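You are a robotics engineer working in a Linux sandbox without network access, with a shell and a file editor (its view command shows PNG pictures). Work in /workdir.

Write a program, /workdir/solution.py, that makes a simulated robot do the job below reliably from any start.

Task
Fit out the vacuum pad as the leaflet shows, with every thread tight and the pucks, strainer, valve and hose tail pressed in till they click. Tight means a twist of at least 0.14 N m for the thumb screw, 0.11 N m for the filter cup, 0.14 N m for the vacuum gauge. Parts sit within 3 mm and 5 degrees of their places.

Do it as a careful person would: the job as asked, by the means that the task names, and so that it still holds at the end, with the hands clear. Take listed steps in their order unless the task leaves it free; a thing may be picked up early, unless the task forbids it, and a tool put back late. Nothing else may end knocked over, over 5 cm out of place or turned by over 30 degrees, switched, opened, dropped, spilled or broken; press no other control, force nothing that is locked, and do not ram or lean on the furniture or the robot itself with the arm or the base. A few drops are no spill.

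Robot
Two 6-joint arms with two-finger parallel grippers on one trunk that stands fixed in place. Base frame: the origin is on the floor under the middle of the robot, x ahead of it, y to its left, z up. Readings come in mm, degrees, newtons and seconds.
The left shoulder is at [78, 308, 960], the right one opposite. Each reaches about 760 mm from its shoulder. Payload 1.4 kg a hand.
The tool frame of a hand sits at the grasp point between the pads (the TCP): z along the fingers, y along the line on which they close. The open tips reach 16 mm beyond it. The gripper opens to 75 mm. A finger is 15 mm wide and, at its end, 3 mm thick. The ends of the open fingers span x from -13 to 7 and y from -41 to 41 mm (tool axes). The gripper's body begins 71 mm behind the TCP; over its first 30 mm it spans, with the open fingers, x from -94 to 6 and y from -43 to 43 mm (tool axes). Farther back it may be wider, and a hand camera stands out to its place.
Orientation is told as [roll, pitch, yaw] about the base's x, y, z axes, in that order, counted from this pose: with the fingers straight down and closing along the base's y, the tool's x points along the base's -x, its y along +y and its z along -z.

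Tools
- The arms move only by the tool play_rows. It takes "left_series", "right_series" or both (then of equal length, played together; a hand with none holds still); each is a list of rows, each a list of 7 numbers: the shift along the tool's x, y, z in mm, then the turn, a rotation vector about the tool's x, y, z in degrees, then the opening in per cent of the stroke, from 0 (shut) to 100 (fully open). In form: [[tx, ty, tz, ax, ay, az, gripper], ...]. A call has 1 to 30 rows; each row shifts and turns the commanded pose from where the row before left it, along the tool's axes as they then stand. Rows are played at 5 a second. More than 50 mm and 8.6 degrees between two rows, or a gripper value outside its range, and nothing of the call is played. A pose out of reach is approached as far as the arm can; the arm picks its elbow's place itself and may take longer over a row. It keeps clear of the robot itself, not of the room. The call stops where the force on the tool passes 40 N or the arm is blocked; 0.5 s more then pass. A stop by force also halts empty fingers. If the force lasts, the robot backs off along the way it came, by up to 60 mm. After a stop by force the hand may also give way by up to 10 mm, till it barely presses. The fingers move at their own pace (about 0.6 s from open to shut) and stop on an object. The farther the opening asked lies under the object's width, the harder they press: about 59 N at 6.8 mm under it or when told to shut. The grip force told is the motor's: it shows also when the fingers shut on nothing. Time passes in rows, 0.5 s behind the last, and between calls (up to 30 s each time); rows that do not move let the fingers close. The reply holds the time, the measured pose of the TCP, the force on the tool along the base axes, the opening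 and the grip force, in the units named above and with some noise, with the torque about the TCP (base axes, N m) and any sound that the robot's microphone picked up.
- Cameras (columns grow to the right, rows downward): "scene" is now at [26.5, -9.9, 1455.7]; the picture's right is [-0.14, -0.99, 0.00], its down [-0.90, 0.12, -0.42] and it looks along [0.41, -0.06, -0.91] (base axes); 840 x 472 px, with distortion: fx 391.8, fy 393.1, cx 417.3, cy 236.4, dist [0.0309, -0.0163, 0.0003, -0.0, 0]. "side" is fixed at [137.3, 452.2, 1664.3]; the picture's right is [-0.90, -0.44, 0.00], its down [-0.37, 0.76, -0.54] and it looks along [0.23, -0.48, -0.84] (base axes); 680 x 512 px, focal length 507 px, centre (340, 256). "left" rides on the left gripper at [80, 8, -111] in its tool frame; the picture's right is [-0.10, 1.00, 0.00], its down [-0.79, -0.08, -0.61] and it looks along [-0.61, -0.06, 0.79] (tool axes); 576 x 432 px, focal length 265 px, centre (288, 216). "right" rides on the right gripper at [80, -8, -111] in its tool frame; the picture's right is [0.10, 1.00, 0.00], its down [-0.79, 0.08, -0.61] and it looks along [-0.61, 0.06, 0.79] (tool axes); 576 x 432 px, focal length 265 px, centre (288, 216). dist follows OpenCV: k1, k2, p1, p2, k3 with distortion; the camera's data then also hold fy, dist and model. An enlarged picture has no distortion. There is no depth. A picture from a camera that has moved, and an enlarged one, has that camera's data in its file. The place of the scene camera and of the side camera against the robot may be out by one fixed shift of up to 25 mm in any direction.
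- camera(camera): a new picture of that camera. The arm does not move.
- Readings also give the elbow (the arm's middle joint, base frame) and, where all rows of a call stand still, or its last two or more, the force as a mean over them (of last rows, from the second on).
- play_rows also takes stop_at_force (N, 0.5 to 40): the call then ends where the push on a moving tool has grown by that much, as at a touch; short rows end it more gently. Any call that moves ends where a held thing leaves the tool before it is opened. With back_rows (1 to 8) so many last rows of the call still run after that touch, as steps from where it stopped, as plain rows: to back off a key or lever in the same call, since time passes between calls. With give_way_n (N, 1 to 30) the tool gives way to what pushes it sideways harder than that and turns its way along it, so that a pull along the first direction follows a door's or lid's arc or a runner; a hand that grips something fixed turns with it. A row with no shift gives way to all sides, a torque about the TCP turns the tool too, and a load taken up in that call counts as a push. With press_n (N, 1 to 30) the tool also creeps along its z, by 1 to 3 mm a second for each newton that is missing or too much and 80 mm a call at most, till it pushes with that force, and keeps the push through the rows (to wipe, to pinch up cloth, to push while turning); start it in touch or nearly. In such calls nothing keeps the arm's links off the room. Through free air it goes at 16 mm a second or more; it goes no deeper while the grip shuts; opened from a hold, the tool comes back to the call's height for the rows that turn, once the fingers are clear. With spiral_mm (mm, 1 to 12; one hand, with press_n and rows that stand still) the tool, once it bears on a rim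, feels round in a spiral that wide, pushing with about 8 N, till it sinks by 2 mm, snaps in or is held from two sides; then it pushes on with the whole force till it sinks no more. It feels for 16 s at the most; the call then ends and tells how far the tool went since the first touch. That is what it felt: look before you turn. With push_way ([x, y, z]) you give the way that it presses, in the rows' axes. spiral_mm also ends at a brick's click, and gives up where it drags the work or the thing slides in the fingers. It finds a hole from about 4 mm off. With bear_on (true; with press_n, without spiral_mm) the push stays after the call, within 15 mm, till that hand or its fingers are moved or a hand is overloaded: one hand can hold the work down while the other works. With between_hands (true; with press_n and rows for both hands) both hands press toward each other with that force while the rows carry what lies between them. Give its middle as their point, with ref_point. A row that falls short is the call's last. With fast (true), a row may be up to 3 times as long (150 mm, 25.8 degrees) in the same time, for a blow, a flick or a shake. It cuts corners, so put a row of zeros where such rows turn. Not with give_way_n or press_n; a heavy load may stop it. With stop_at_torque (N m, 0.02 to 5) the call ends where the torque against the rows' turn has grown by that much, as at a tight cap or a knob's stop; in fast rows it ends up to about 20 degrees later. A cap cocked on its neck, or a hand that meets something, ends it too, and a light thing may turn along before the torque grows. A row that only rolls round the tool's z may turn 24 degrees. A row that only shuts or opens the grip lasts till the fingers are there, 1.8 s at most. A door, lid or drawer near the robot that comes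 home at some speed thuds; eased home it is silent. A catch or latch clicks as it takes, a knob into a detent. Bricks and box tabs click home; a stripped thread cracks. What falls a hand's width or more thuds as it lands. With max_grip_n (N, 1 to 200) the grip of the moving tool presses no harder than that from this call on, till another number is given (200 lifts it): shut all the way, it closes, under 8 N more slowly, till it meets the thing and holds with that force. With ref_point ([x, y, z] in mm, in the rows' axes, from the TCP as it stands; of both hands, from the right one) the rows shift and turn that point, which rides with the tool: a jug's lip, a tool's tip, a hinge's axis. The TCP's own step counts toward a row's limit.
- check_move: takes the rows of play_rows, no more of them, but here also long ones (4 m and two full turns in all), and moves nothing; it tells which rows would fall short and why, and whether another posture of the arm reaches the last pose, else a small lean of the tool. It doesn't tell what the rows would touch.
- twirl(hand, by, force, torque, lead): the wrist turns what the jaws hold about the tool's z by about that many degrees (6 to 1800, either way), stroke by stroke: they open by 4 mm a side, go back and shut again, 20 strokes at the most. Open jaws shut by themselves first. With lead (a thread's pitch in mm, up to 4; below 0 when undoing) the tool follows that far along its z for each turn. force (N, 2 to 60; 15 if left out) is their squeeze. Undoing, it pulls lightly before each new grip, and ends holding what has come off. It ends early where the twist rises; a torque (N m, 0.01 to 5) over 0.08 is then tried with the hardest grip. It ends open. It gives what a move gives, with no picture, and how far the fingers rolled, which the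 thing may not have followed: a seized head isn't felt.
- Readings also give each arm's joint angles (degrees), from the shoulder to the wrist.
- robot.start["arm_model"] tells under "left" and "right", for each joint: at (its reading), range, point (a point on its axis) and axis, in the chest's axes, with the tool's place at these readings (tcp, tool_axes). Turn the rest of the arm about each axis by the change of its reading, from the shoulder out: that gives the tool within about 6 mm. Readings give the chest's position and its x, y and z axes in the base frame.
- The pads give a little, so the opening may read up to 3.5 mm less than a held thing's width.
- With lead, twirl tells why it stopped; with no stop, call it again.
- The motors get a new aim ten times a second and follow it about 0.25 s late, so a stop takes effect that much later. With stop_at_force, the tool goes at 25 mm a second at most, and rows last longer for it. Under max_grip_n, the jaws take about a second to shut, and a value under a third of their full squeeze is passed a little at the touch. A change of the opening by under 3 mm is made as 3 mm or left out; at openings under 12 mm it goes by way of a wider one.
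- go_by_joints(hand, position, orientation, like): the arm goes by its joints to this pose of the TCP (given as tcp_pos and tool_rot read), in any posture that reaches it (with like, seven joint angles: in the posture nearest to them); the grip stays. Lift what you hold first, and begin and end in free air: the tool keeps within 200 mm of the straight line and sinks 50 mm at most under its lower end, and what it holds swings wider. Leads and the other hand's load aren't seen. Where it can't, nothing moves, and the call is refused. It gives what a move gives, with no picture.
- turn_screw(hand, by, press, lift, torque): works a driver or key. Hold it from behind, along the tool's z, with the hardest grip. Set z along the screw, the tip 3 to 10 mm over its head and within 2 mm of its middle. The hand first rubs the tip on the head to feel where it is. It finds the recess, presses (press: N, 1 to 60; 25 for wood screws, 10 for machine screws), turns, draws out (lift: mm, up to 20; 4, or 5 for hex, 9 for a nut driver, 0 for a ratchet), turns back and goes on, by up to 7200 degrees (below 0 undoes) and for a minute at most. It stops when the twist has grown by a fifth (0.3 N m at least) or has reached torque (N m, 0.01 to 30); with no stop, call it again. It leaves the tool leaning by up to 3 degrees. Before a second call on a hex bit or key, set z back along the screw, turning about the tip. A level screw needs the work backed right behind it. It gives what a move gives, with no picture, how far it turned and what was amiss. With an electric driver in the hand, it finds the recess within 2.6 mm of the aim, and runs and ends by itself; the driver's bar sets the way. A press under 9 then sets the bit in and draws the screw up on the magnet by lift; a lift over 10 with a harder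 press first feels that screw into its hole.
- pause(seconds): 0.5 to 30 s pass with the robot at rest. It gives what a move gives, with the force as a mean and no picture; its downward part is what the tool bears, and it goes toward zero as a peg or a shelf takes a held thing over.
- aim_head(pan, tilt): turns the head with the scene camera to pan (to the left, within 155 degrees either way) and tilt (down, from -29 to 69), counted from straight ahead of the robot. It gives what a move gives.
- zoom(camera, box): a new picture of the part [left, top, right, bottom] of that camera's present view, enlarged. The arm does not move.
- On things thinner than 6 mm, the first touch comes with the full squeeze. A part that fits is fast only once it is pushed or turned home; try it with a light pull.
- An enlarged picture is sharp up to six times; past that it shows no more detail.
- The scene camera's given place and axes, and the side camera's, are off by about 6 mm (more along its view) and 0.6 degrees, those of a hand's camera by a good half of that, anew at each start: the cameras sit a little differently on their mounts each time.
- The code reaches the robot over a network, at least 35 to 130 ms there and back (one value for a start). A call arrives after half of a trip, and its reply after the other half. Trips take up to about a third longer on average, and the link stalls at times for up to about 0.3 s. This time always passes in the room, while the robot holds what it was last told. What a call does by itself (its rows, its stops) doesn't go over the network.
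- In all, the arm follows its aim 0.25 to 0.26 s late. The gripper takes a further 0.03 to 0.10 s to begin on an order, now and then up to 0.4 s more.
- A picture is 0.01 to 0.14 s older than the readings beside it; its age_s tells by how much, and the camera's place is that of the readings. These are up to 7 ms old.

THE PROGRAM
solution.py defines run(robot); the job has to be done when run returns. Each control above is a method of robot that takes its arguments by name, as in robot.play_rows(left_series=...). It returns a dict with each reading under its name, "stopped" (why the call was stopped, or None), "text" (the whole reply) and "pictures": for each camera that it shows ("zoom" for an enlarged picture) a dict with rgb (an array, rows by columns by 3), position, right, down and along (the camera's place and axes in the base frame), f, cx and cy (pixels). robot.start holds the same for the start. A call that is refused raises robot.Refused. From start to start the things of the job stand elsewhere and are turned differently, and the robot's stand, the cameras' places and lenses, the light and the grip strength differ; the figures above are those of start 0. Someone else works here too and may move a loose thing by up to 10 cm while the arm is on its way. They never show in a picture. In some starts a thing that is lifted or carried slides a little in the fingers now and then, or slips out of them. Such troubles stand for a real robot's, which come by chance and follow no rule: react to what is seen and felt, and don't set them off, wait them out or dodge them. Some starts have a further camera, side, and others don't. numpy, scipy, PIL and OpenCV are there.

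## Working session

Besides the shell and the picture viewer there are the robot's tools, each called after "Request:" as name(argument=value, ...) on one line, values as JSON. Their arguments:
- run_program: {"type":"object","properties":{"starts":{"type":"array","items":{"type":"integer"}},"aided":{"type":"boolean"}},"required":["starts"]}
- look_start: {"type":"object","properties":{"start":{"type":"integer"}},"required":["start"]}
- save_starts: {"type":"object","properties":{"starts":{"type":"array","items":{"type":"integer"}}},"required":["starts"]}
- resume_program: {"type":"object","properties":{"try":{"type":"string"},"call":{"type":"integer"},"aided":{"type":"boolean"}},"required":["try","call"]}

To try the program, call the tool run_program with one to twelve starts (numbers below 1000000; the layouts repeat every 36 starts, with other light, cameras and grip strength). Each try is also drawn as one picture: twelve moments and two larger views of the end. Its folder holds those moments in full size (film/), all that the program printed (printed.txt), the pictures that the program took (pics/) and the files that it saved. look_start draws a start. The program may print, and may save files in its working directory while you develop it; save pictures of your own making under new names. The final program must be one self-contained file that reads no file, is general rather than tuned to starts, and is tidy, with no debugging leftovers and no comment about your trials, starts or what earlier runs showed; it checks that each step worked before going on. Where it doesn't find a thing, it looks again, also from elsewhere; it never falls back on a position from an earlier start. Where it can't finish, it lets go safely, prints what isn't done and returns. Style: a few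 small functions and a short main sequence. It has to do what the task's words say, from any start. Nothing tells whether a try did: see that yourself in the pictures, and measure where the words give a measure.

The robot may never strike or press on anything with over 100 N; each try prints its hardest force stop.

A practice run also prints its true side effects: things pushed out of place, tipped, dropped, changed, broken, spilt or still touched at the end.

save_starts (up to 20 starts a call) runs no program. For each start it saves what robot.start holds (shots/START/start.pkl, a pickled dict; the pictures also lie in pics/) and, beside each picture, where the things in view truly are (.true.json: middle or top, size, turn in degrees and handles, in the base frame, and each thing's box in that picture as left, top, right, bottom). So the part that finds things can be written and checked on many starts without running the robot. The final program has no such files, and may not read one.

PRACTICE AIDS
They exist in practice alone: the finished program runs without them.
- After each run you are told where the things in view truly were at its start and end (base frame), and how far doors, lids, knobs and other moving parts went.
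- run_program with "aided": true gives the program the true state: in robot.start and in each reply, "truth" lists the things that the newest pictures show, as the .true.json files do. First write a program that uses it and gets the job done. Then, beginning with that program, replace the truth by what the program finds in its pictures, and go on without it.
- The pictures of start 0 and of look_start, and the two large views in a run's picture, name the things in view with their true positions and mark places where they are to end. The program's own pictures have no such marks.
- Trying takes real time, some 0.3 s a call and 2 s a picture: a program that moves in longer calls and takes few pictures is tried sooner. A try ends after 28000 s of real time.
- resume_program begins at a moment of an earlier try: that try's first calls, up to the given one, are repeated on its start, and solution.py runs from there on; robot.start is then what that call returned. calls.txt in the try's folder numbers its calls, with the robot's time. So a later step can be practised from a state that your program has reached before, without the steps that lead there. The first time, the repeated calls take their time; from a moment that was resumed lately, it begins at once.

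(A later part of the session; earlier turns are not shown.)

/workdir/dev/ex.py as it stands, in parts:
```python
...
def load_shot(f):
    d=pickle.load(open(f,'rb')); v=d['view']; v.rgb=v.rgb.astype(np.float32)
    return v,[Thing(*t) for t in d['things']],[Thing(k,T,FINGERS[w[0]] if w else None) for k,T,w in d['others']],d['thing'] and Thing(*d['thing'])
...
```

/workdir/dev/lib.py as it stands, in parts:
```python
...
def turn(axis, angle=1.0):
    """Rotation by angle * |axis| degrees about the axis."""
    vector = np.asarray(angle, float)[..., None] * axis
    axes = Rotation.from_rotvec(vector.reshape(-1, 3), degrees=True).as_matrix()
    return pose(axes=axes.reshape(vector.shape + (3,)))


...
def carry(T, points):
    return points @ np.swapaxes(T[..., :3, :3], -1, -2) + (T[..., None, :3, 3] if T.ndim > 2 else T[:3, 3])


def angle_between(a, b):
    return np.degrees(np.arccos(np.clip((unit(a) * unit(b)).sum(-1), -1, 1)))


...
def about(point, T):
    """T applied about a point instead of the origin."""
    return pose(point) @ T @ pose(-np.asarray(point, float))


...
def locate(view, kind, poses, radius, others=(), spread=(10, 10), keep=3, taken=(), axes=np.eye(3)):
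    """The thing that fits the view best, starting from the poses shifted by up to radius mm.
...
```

View /workdir/pics/m.png

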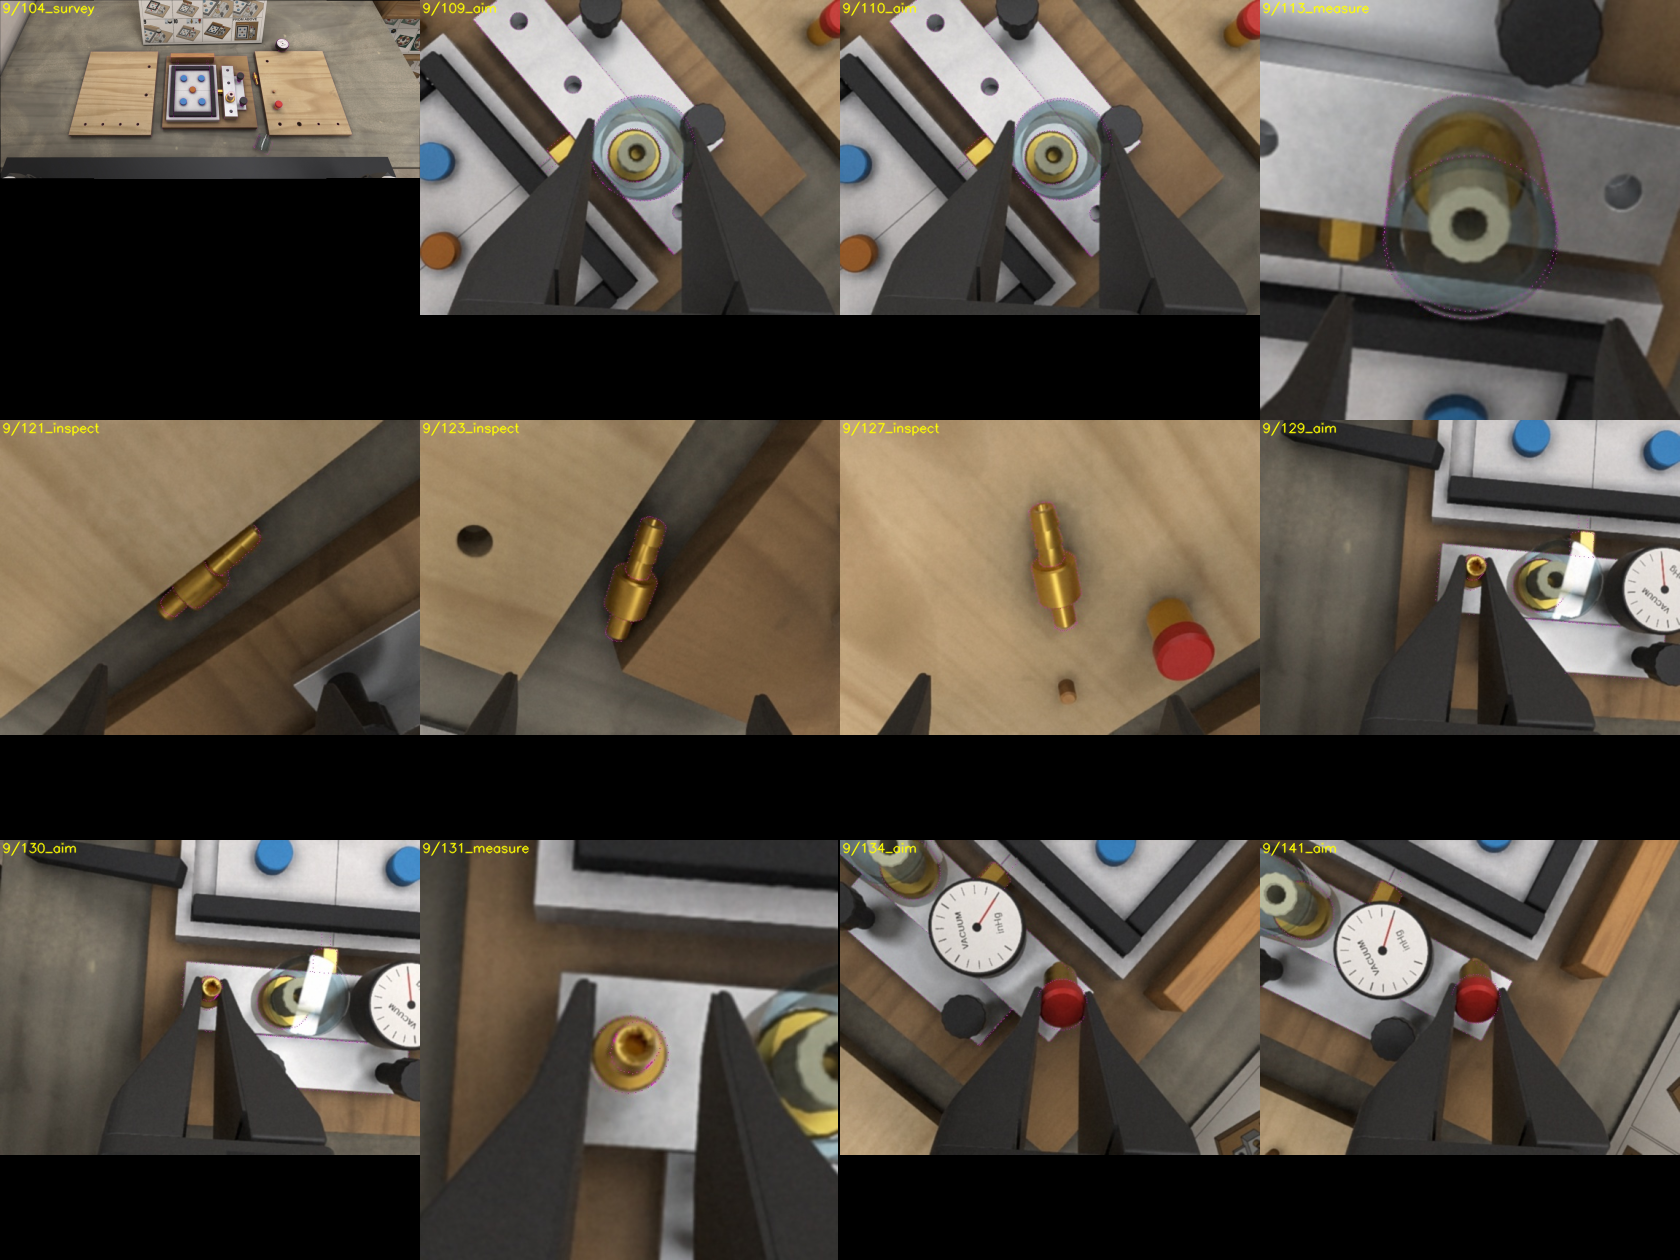

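```bash
cd /workdir; awk '/===== 19/{p=1} p' runs/047_start9/log.txt | grep -v "stir\|settle" | cut -c1-120 | head -50; cd dev; python3 - <<'E'
import cv2,numpy as np
ims=[cv2.imread(f'/workdir/runs/047_start9/sh/{n}.jpg') for n in ('122_survey','124_survey')]
ims=[im[:, im.shape[1]//3:im.shape[1]*3//4] for im in ims]
ims=[cv2.resize(im,(800,int(800*im.shape[0]/im.shape[1]))) for im in ims]
b=[cv2.imread(f'/workdir/runs/047_start9/sh/{n}.jpg') for n in ('133_hover','134_aim')]
b=[cv2.resize(im,(800,600)) for im in b]
cv2.imwrite('/workdir/pics/m.png',np.vstack([np.hstack(ims),np.hstack(b)]))
E
```

```text
===== 19 valve 2424.0
 rest/free 0.81 0.81 0.31 [ 0.  -0.2 -0.3]
   #132 inspect
 seen valve 0.81 7.31 [ 1.2 -3.2 -4.7] 0.05
take valve right 2.46 1.93 tilt 0.05 20.0 36.0
   #133 hover
 seen valve 0.78 7.24 [ 0.5  2.1 -0. ] 0.23
 grip 18.4 [ 0.1  0.7 -0.6  0.   0.1 -0.1]
 lifted 12.89 [-0.5, 0.3, -1.3]
 held 0.49 [  4.6  -7.    2.9 -26.1 -20.1   0. ]
arrive valve 5.43 tilt 33.06
 work manifold 0.59 [-0.6 -0.1 -0.3 -0.1  0.  -0.1]
 held 0.64 [-0.1  0.1 -0.1  0.   0.  -0. ]
   #134 aim
  dry [ 0.6  0.3 17.   0.1 -0.2  0.1]
 work manifold 0.58 [-0.6  0.5 -0.1 -0.1  0.   0.1]
 held 0.65 [-0.1 -0.  -0.2  0.   0.   0. ]
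   #135 aim
  peck [0. 0.] [-1.1  0.   4.8] 4.1
  peck [-0.4  0.4] [-1.7  0.5  4.8] 4.0
  peck [ 0.1 -0.8] [-1.2 -0.8  4.9] 4.3
  peck [0.6 0.8] [1.3 1.3 5.3] 3.7
 work manifold 0.59 [-0.1 -0.  -0.5 -0.1  0.  -0.1]
 held 0.67 [-0.   0.  -0.1  0.   0.  -0. ]
   #136 aim
  peck [-1.1 -0.2] [-2.1 -0.   5.4] 3.8
  peck [ 1.  -0.7] [2.5 0.9 5.3] 5.0
  peck [-0.3  1.3] [-1.4  0.7  5.5] 4.5
  peck [-0.7 -1.3] [-2.  -0.5  5.4] 3.3
arrive valve 4.49 tilt 32.77
 work manifold 0.61 [ 0.9 -0.4  0.3 -0.1  0.  -0.1]
 held 0.69 [-0.4  0.4 -0.1 -0.  -0.   0. ]
   #137 aim
  dry [ 1.4  0.6 16.7 -0.  -0.4  0.2]
 work manifold 0.61 [-0.2 -1.  -0.2 -0.1  0.  -0.1]
 held 0.68 [ 0.  -0.1 -0.1  0.   0.   0. ]
   #138 aim
  peck [0. 0.] [-1.9  1.3  5.1] 3.9
  peck [-0.7  0.3] [-2.5  1.3  4.8] 3.8
  peck [ 0.5 -1. ] [-1.3 -0.4  4.9] 3.7
  peck [0.4 1.3] [-1.9  1.   4.9] 4.5
 work manifold 0.62 [ 0.2  1.5 -0.7 -0.  -0.   0.2]
 held 0.7 [-0.   0.1 -0.1 -0.  -0.  -0. ]
   #139 aim
  peck [-1.4 -0.8] [-2.4  0.6  5.4] 4.6
  peck [ 1.7 -0.4] [-0.8  0.6  5.5] 3.6
  peck [-1.1  1.6] [-3.1  1.8  5.3] 4.3
  peck [-0.3 -2.1] [-2.2  0.3  5.4] 3.7
arrive valve 4.49 tilt 32.59
 work manifold 0.61 [-0.9 -0.3  0.4 -0.1  0.   0.1]
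```

View /workdir/pics/m.png

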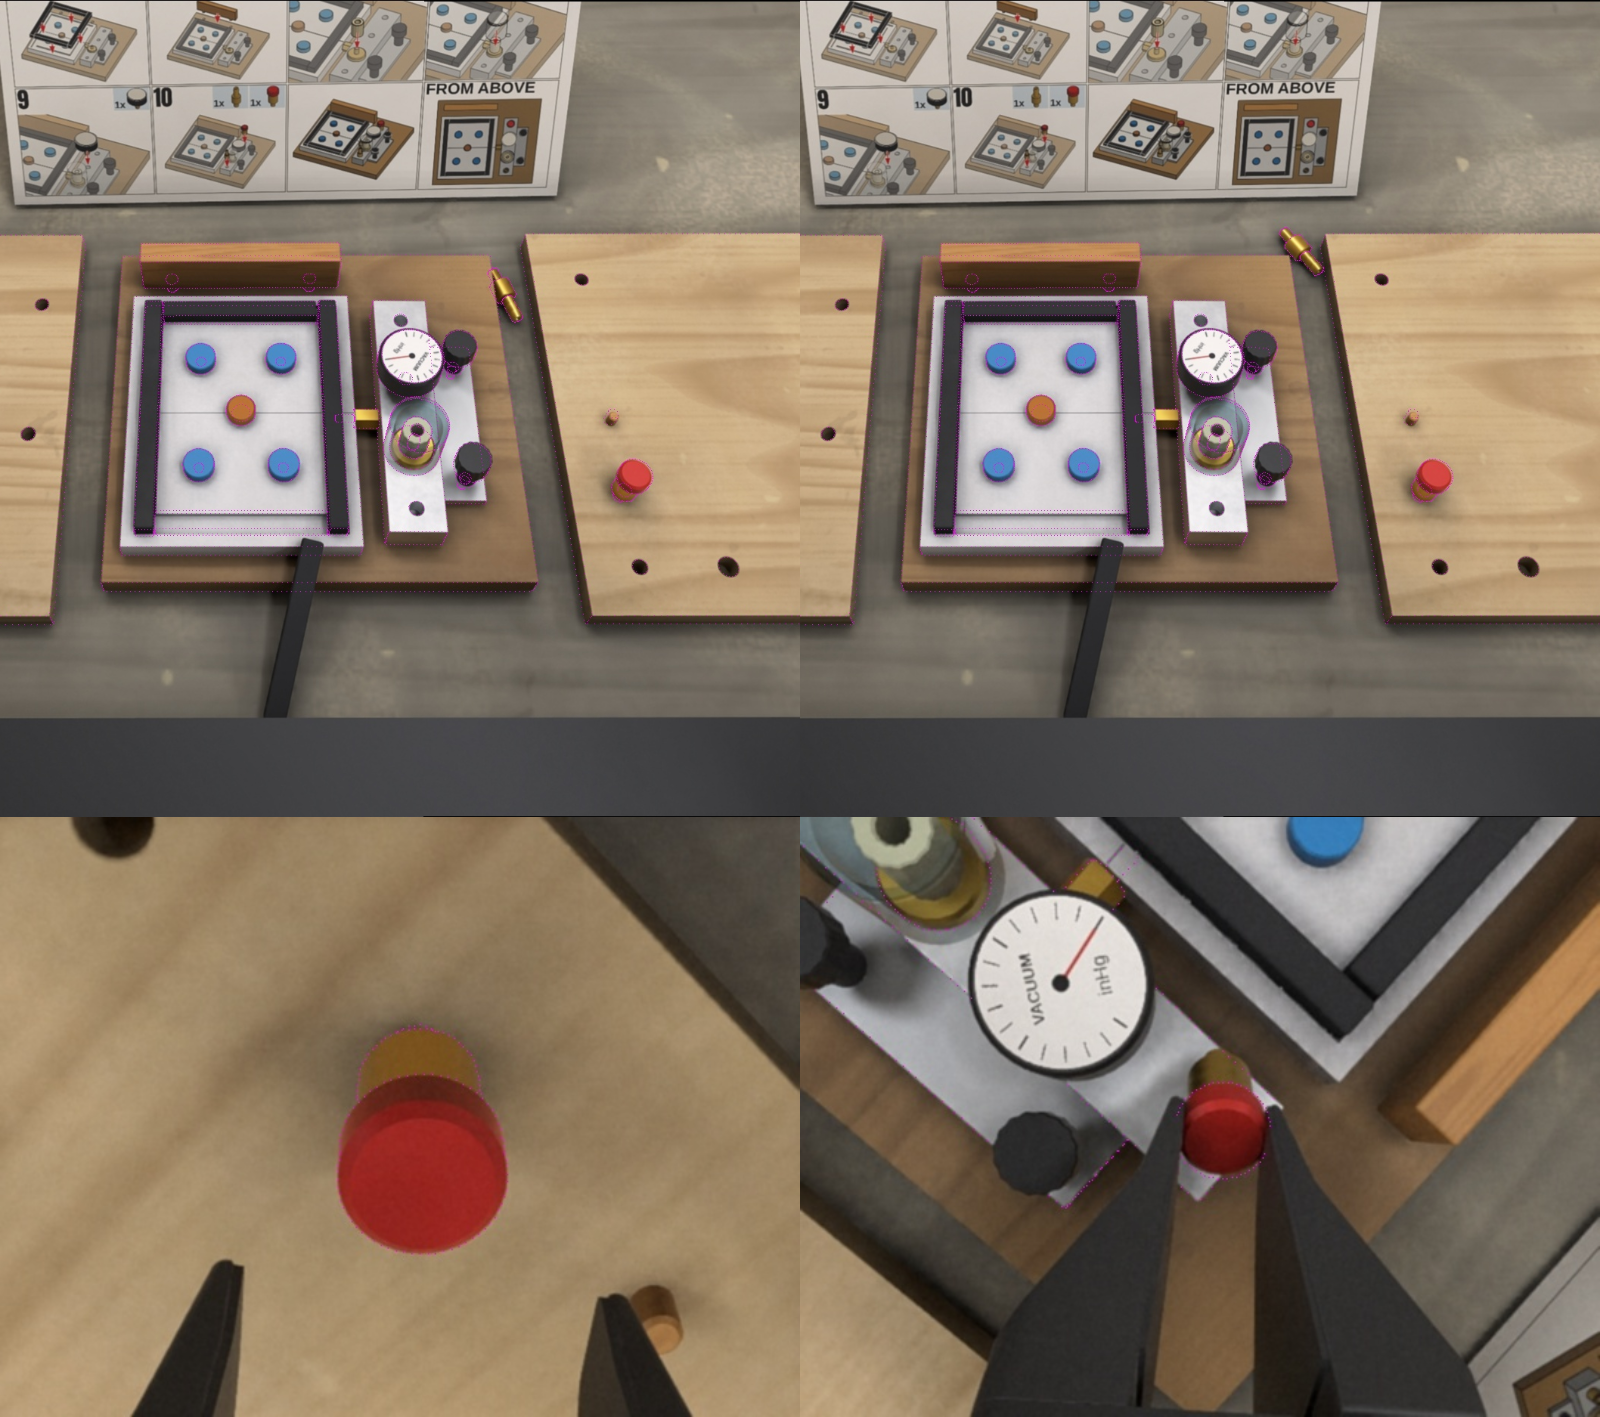

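```bash
cd /workdir/dev; cat > t6.py <<'E'
from ex import *
import glob
ims=[]
for n in ['109_aim','111_measure','112_measure','113_measure','116_aim','118_measure','119_measure','120_measure','121_inspect']:
    v,th,ot,_=load_shot(f'/workdir/runs/047_start9/sh/{n}.pkl')
    im=np.clip(v.rgb,0,255).astype(np.uint8).copy(); cv2.putText(im,n,(5,20),0,0.7,(255,255,0),2); ims.append(cv2.resize(im,(560,420)))
cv2.imwrite('/workdir/pics/m.png',np.vstack([np.hstack(ims[k:k+3]) for k in (0,3,6)])[...,::-1])
for n in '134_aim','141_aim':
    v,th,ot,_=load_shot(f'/workdir/runs/047_start9/sh/{n}.pkl')
    F=[o for o in ot if o.kind=='finger']; tool=F[0].T.copy(); tool[:3,3]=(F[0].T[:3,3]+F[1].T[:3,3])/2
    hold=inv(tool)@th[1].T
    for p in (0,10,-10,20,-20,33,-33,40,-40):
        s=locate(v,'valve',tool@about(12*Z,turn(Y,[p]))@hold,4,F,(1.5,0.4,1.5,0.05,2,0.2),2,axes=tool[:3,:3])
        print(n,p,round(s.quality,2),round(s.score,1),round(s.shown,1),round(angle_between(s.T[:3,2],-tool[:3,2]),1),carry(inv(tool),carry(s.T,23*Z)))
E
OMP_NUM_THREADS=1 python3 t6.py; awk '/===== 16/{p=1} /===== 18/{p=0} p' ../runs/047_start9/log.txt | grep "peck\|sank\|down\|stroke\|=====" | cut -c1-100
```

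```text
134_aim 0 0.65 22.9 112.0 32.8 [ 4.1 -0.7  6.7]
134_aim 10 0.6 17.3 117.5 23.1 [ 5.  -0.9  7.2]
134_aim -10 0.6 17.6 116.6 42.7 [ 3.7 -0.6  6.6]
134_aim 20 0.44 -1.0 123.4 12.8 [ 3.6 -0.3  6.5]
134_aim -20 0.49 4.9 131.2 52.9 [ 3.4 -0.4  6.9]
134_aim 33 0.45 -0.2 133.4 0.1 [ 3.4 -0.4  7. ]
134_aim -33 0.41 -5.4 142.1 66.0 [ 4.2 -0.4  8.3]
134_aim 40 0.29 -21.1 133.2 7.0 [0.5 0.3 5.7]
134_aim -40 0.51 8.7 139.5 73.2 [ 3.5 -0.4  8.7]
141_aim 0 0.67 25.7 115.2 33.0 [ 4.3 -0.9  7.4]
141_aim 10 0.59 16.7 117.1 23.1 [ 4.6 -0.5  7.7]
141_aim -10 0.59 16.5 115.5 42.7 [ 3.4 -0.7  7.3]
141_aim 20 0.5 7.0 130.1 13.1 [ 4.7 -0.6  7.7]
141_aim -20 0.48 4.1 127.2 52.6 [ 2.9 -0.2  7.6]
141_aim 33 0.47 2.4 134.8 0.4 [ 3.2 -0.2  7.3]
141_aim -33 0.47 3.3 137.9 65.7 [ 2.8 -0.1  8.5]
141_aim 40 0.49 5.6 140.7 7.5 [ 3.2 -0.2  8. ]
141_aim -40 0.51 8.9 143.4 73.1 [ 2.9 -0.   9.3]
===== 16 cup 1874.6
set down 21.69 [ 331.6 -296.8  796.8] tilt 19.81 90.0
  peck [0. 0.] [-0.8 -0.1 -5.7] 0.6
  sank [-0.7 -1.1 19.3 -0.2  0.4 -0.1] 0.5
  down [-1.4  1.6  5.1  0.1  0.2  0.2] 3.6
strokes right 200 1
  stroke 2037.3 34.9 [   0.7    0.7    2.2    0.1   -0.5 -160.7] 0.06 0
  stroke 2045.9 34.9 [  -0.7   -0.1    1.4    0.5   -0.3 -160.7] 0.03 0
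  stroke 2054.8 35.3 [  -0.     0.1    2.4    0.1   -0.4 -160.7] 0.04 0
  stroke 2063.4 34.6 [   0.2    0.5    2.5   -0.3   -0.5 -160.7] 0.07 0
  stroke 2071.7 35.3 [  -0.3    0.2    2.4   -0.1   -0.3 -160.7] 0.05 0
  stroke 2080.2 35.3 [   1.     0.8    3.1   -1.3   -0.4 -162.4] 0.35 1
  stroke 2088.6 35.3 [-0.8 -0.9  1.9 -0.2 -0.2 46.6] 0.31 2
===== 17 gauge 2093.1
  peck [0. 0.] [-0.2  0.3 -4.5] 2.9
  sank [-0.1  0.4  4.3  0.  -0.1  0.1] 4.5
  down [ 0.4 -0.1  3.2  0.3  0.   0.7] 4.4
strokes right 180 1
  stroke 2163.6 41.0 [  0.7  -0.1   0.9   0.1   0.1 179.7] 0.03 0
  stroke 2172.0 41.0 [  1.5   0.1   1.2   0.2   0.2 179.9] 0.04 0
  stroke 2180.4 41.0 [  1.4  -0.5   1.2   0.3   0.7 179.6] 0.04 0
  stroke 2188.7 41.0 [  1.5  -0.7   1.5   0.1   0.7 179.6] 0.05 0
  stroke 2197.1 41.0 [  1.7  -0.2   1.5  -0.1   0.6 179.6] 0.04 0
  stroke 2205.4 41.0 [  0.7   0.3   0.4   0.2  -0.  178.8] 0.26 1
  stroke 2213.5 41.0 [-0.3 -2.7  2.4  0.5  0.  46. ] 0.37 2
```

View /workdir/pics/m.png

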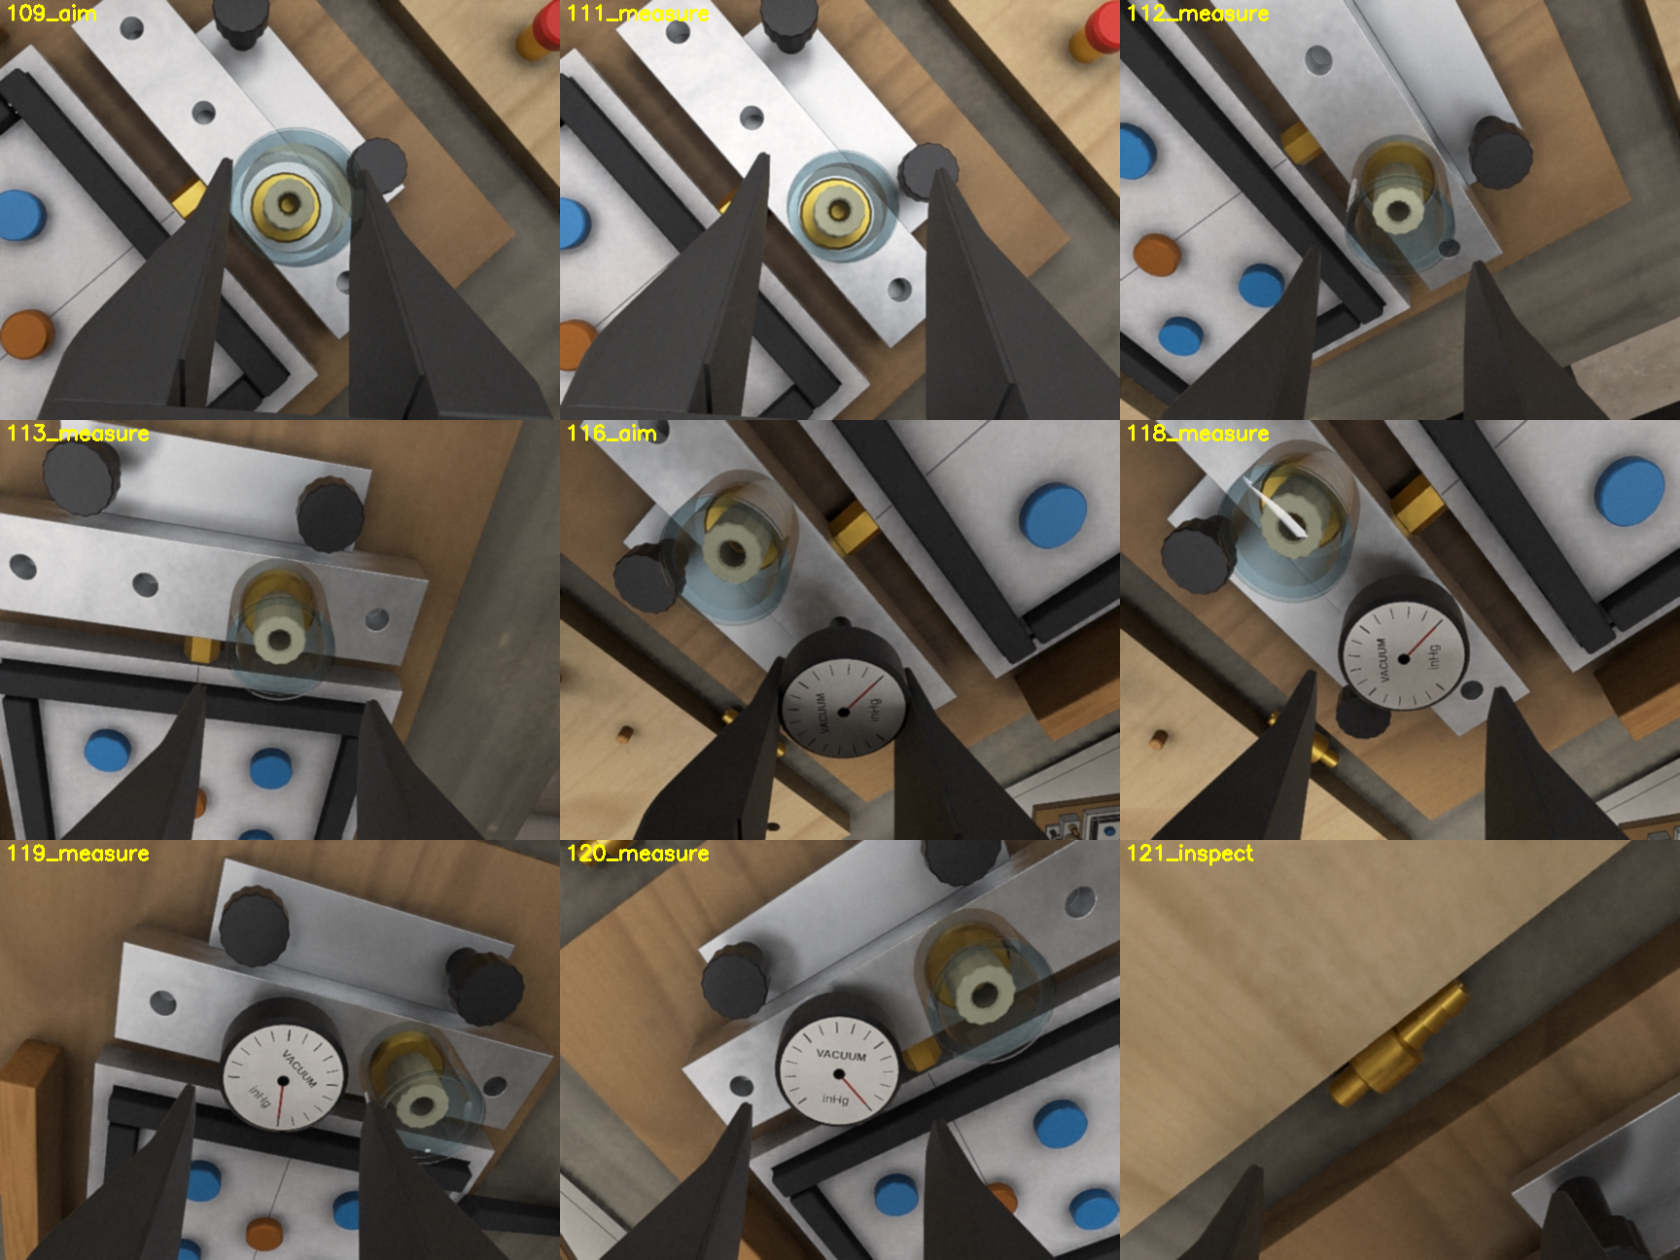

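```bash
cd /workdir/dev; cat > t6.py <<'E'
from ex import *
import glob
ims=[]
for n in [105,109,110,111,112,115,117,120,122]:
    f=glob.glob(f'/workdir/runs/047_start13/sh/{n}_*.pkl')[0]
    v,th,ot,_=load_shot(f)
    im=np.clip(v.rgb,0,255).astype(np.uint8).copy(); cv2.putText(im,f[-16:-4],(5,20),0,0.7,(255,255,0),2); ims.append(cv2.resize(im,(560,420)))
cv2.imwrite('/workdir/pics/m.png',np.vstack([np.hstack(ims[k:k+3]) for k in (0,3,6)])[...,::-1])
E
OMP_NUM_THREADS=1 python3 t6.py; cat ../runs/047_start13/printed.txt | cut -c1-300; grep -h "not where it was\|^ seen" ../runs/04[1-7]*/log.txt | awk '/seen/{gsub(/[][]/," "); n=NF; d=sqrt($(n-3)^2+$(n-2)^2); if (d>18) print; next} {print}' | cut -c1-90 | head -40
```

```text
prep None None 167; 0 manif ok 1 89; 1 screw ok  155; 2 screw ok  160; 3 puck ok  60; 4 puck ok  68; 5 puck ok  58; 6 puck ok 4 293; 7 strai ok  59; 8 long  ok  108; 9 long  ok  212; 10 short ok  179; 11 short ok  102; 12 long  ok  43; 13 long  ok  47; 14 fence ok  88; 15 cartr ok  60; 16 cup ok  11
TROUBLE the manifold is not where it was 428.1
TROUBLE the manifold is not where it was 522.7
TROUBLE the manifold is not where it was 597.4
 seen screw 0.47  -22.8  -1.3  -0.3  90.0
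TROUBLE the screw is not where it was 616.1
TROUBLE the pad is not where it was 2561.8
TROUBLE the gauge is not where it was 3026.6
 seen gauge 0.41  23.3 -8.3  0.1  53.98
TROUBLE the gauge is not where it was 3048.4
TROUBLE the long strip is not where it was 2388.2
TROUBLE the long strip is not where it was 922.1
TROUBLE the hose tail is not where it was 134.2
TROUBLE the manifold is not where it was 380.2
 seen screw 0.65 6.47  -17.3  -7.7 -10.6  90.04
```

View /workdir/pics/m.png

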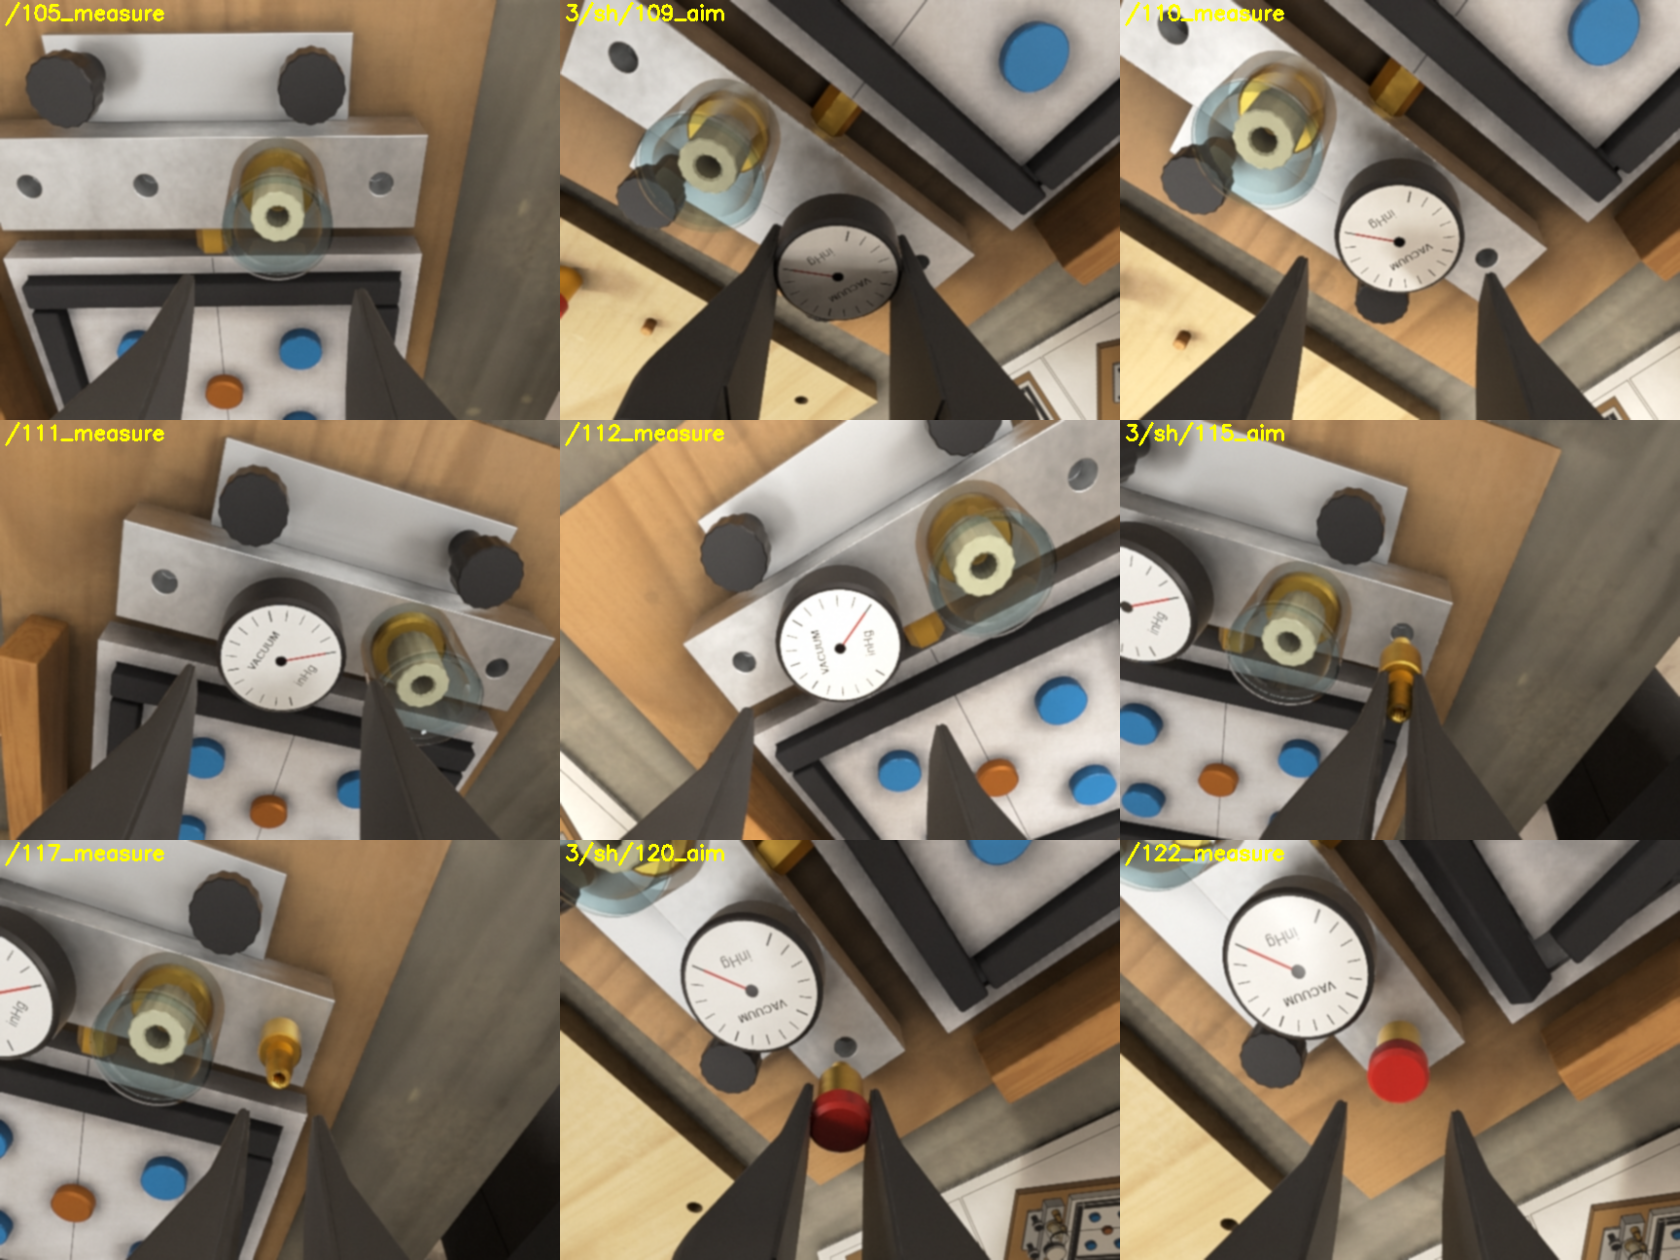

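```bash
cd /workdir; ls; wc -l src/*; cat build.py; cat dev/ex.py; cat solution.py
```

```text
build.py
dev
lst.py
mont.py
pics
runs
sh.py
shots
solution.py
src
start0
   126 src/a_geometry.py
   256 src/b_shapes.py
   232 src/c_vision.py
   176 src/d_survey.py
   249 src/e_arm.py
   218 src/f_plan.py
   261 src/g_bench.py
   529 src/h_skills.py
    99 src/i_main.py
  2146 total
import glob,sys,re
src=''.join(open(f).read() for f in sorted(glob.glob('/workdir/src/*.py')))
open('/workdir/dev/lib.py','w').write(src)
final=re.sub(r'\n{4,}','\n\n\n',''.join(l for l in src.splitlines(True) if '# DEBUG' not in l))
open('/workdir/dev/final.py','w').write(final)
import sys,time,os,traceback,copy; sys.path.insert(0,'/workdir/dev')
import lib
from lib import *
from dbg import *
np.set_printoptions(precision=1,suppress=True,linewidth=200)
def start_no(): return int(os.getcwd().split('start')[-1].split('_')[0])
NS=[0]
def slim(v):
    v=copy.copy(v); v.rgb=v.rgb.astype(np.float16); return v
def true_note(kind):
    t=TRUTH[0]
    if not t: return
    t=t['things'] if isinstance(t,dict) else t
    pad=[x for x in t if x['name']=='vacuum pad']
    if not pad: return
    P=pose(pad[0]['centre'])@turn(Z,pad[0]['yaw']+90)@pose([-14,48,19])
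    for x in t:
        p=carry(inv(P),np.array(x['centre']))
        if all(w in x['name'] for w in kind.split()) and abs(p[0]-14)<125 and abs(p[1]+48)<140: note('   TRUE',kind,p,x['yaw']-pad[0]['yaw'],x['tilt'])
def _shot(label,view,things,others=(),crop=None,thing=None,head=None):
    if label=='measure' and things[-1].kind!='puck': true_note(things[-1].kind)
    NS[0]+=1; os.makedirs('sh',exist_ok=True); name='sh/%03d_%s'%(NS[0],label.replace(' ','_')); note('   #%d'%NS[0],label)
    cv2.imwrite(name+'.jpg',overlay(view,things,others,crop=crop,up=1 if crop is None else 400)[...,::-1])
    if label!='survey': pickle.dump(dict(view=slim(view),things=[(t.kind,t.T) for t in things],others=[(t.kind,t.T,[k for k in FINGERS if FINGERS[k] is t.shape]) for t in others],thing=thing and (thing.kind,thing.T)),open(name+'.pkl','wb'))
def load_shot(f):
    d=pickle.load(open(f,'rb')); v=d['view']; v.rgb=v.rgb.astype(np.float32)
    return v,[Thing(*t) for t in d['things']],[Thing(k,T,FINGERS[w[0]] if w else None) for k,T,w in d['others']],d['thing'] and Thing(*d['thing'])
def safe(f):
    def run(robot):
        LOG[0]=open('log.txt','w'); SHOT[0]=_shot; t0=time.process_time()
        try: f(Log(robot,False))
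        except Exception as e:
            m=('ERR',repr(e),[(x.lineno,x.name) for x in traceback.extract_tb(e.__traceback__)[1:]]); print(*m); note(*m)
        print('cpu',round(time.process_time()-t0))
    return run
def dump(b,path):
    R=b.link.robot; b.link.robot=None; vs=b.view,b.overview; b.view,b.overview=map(slim,vs)
    pickle.dump(b,open(path,'wb')); b.link.robot=R; b.view,b.overview=vs
    if R: note('checkpoint',path,'call',R.n)
def undump(path,robot=None):
    b=pickle.load(open(path,'rb'))
    for v in b.view,b.overview: v.rgb=v.rgb.astype(np.float32)
    for t in b.things(): t.shape=SHAPES[t.kind]
    b.__dict__.setdefault('doubted',[]); b.failures=b.misses=0; b.bounds=b.centre+[[40-TABLE_EDGE,-520,-99],[300,520,99]]
    for t in b.things(): t.__dict__.setdefault('threaded',False)
    b.link.robot=robot
    if robot and 'left_tcp_pos' in robot.start: b.link.reply=robot.start
    return b
def begin(robot):
    b=get_ready(robot); shot('survey',b.view,b.things(b.leaflet)); return b
def prepare(b):
    note('===== clear'); r=persist(b,clear_way); note('===== draw'); print('prep',r,persist(b,draw_near,tries=3),round(b.link.reply['time']),end='; ')
def jobs(b,which=None,tries=6,stop=False):
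    if not hasattr(b,'seats'): b.seats=leaflet_steps()
    for k,seat in enumerate(b.seats):
        if which is not None and k not in which: continue
        t=b.link.reply['time']; note('=====',k,seat.kind,t); r=persist(b,fit_part,seat,tries=tries); print(k,seat.kind[:5],'FAIL %s'%r if r else 'ok',b.failures or '',round(b.link.reply['time']-t),end='; ')
        if r and (stop or k==0): return
def grab(b,kind,key=lambda t:t.middle()[0]):
    t=b.link.reply['time']; note('===== grab',kind,t)
    r=persist(b,lambda b: clear_away(b,[max((x for x in b.loose if x.kind==kind),key=key)]),tries=6); print('grab',kind,r or 'ok',b.failures,round(b.link.reply['time']-t),end='; ')
import sys; sys.path.insert(0,'/workdir/dev')
from ex import *
@safe
def run(robot):
    b=begin(robot); prepare(b); jobs(b,tries=7,stop=True); persist(b,stand_back)
```

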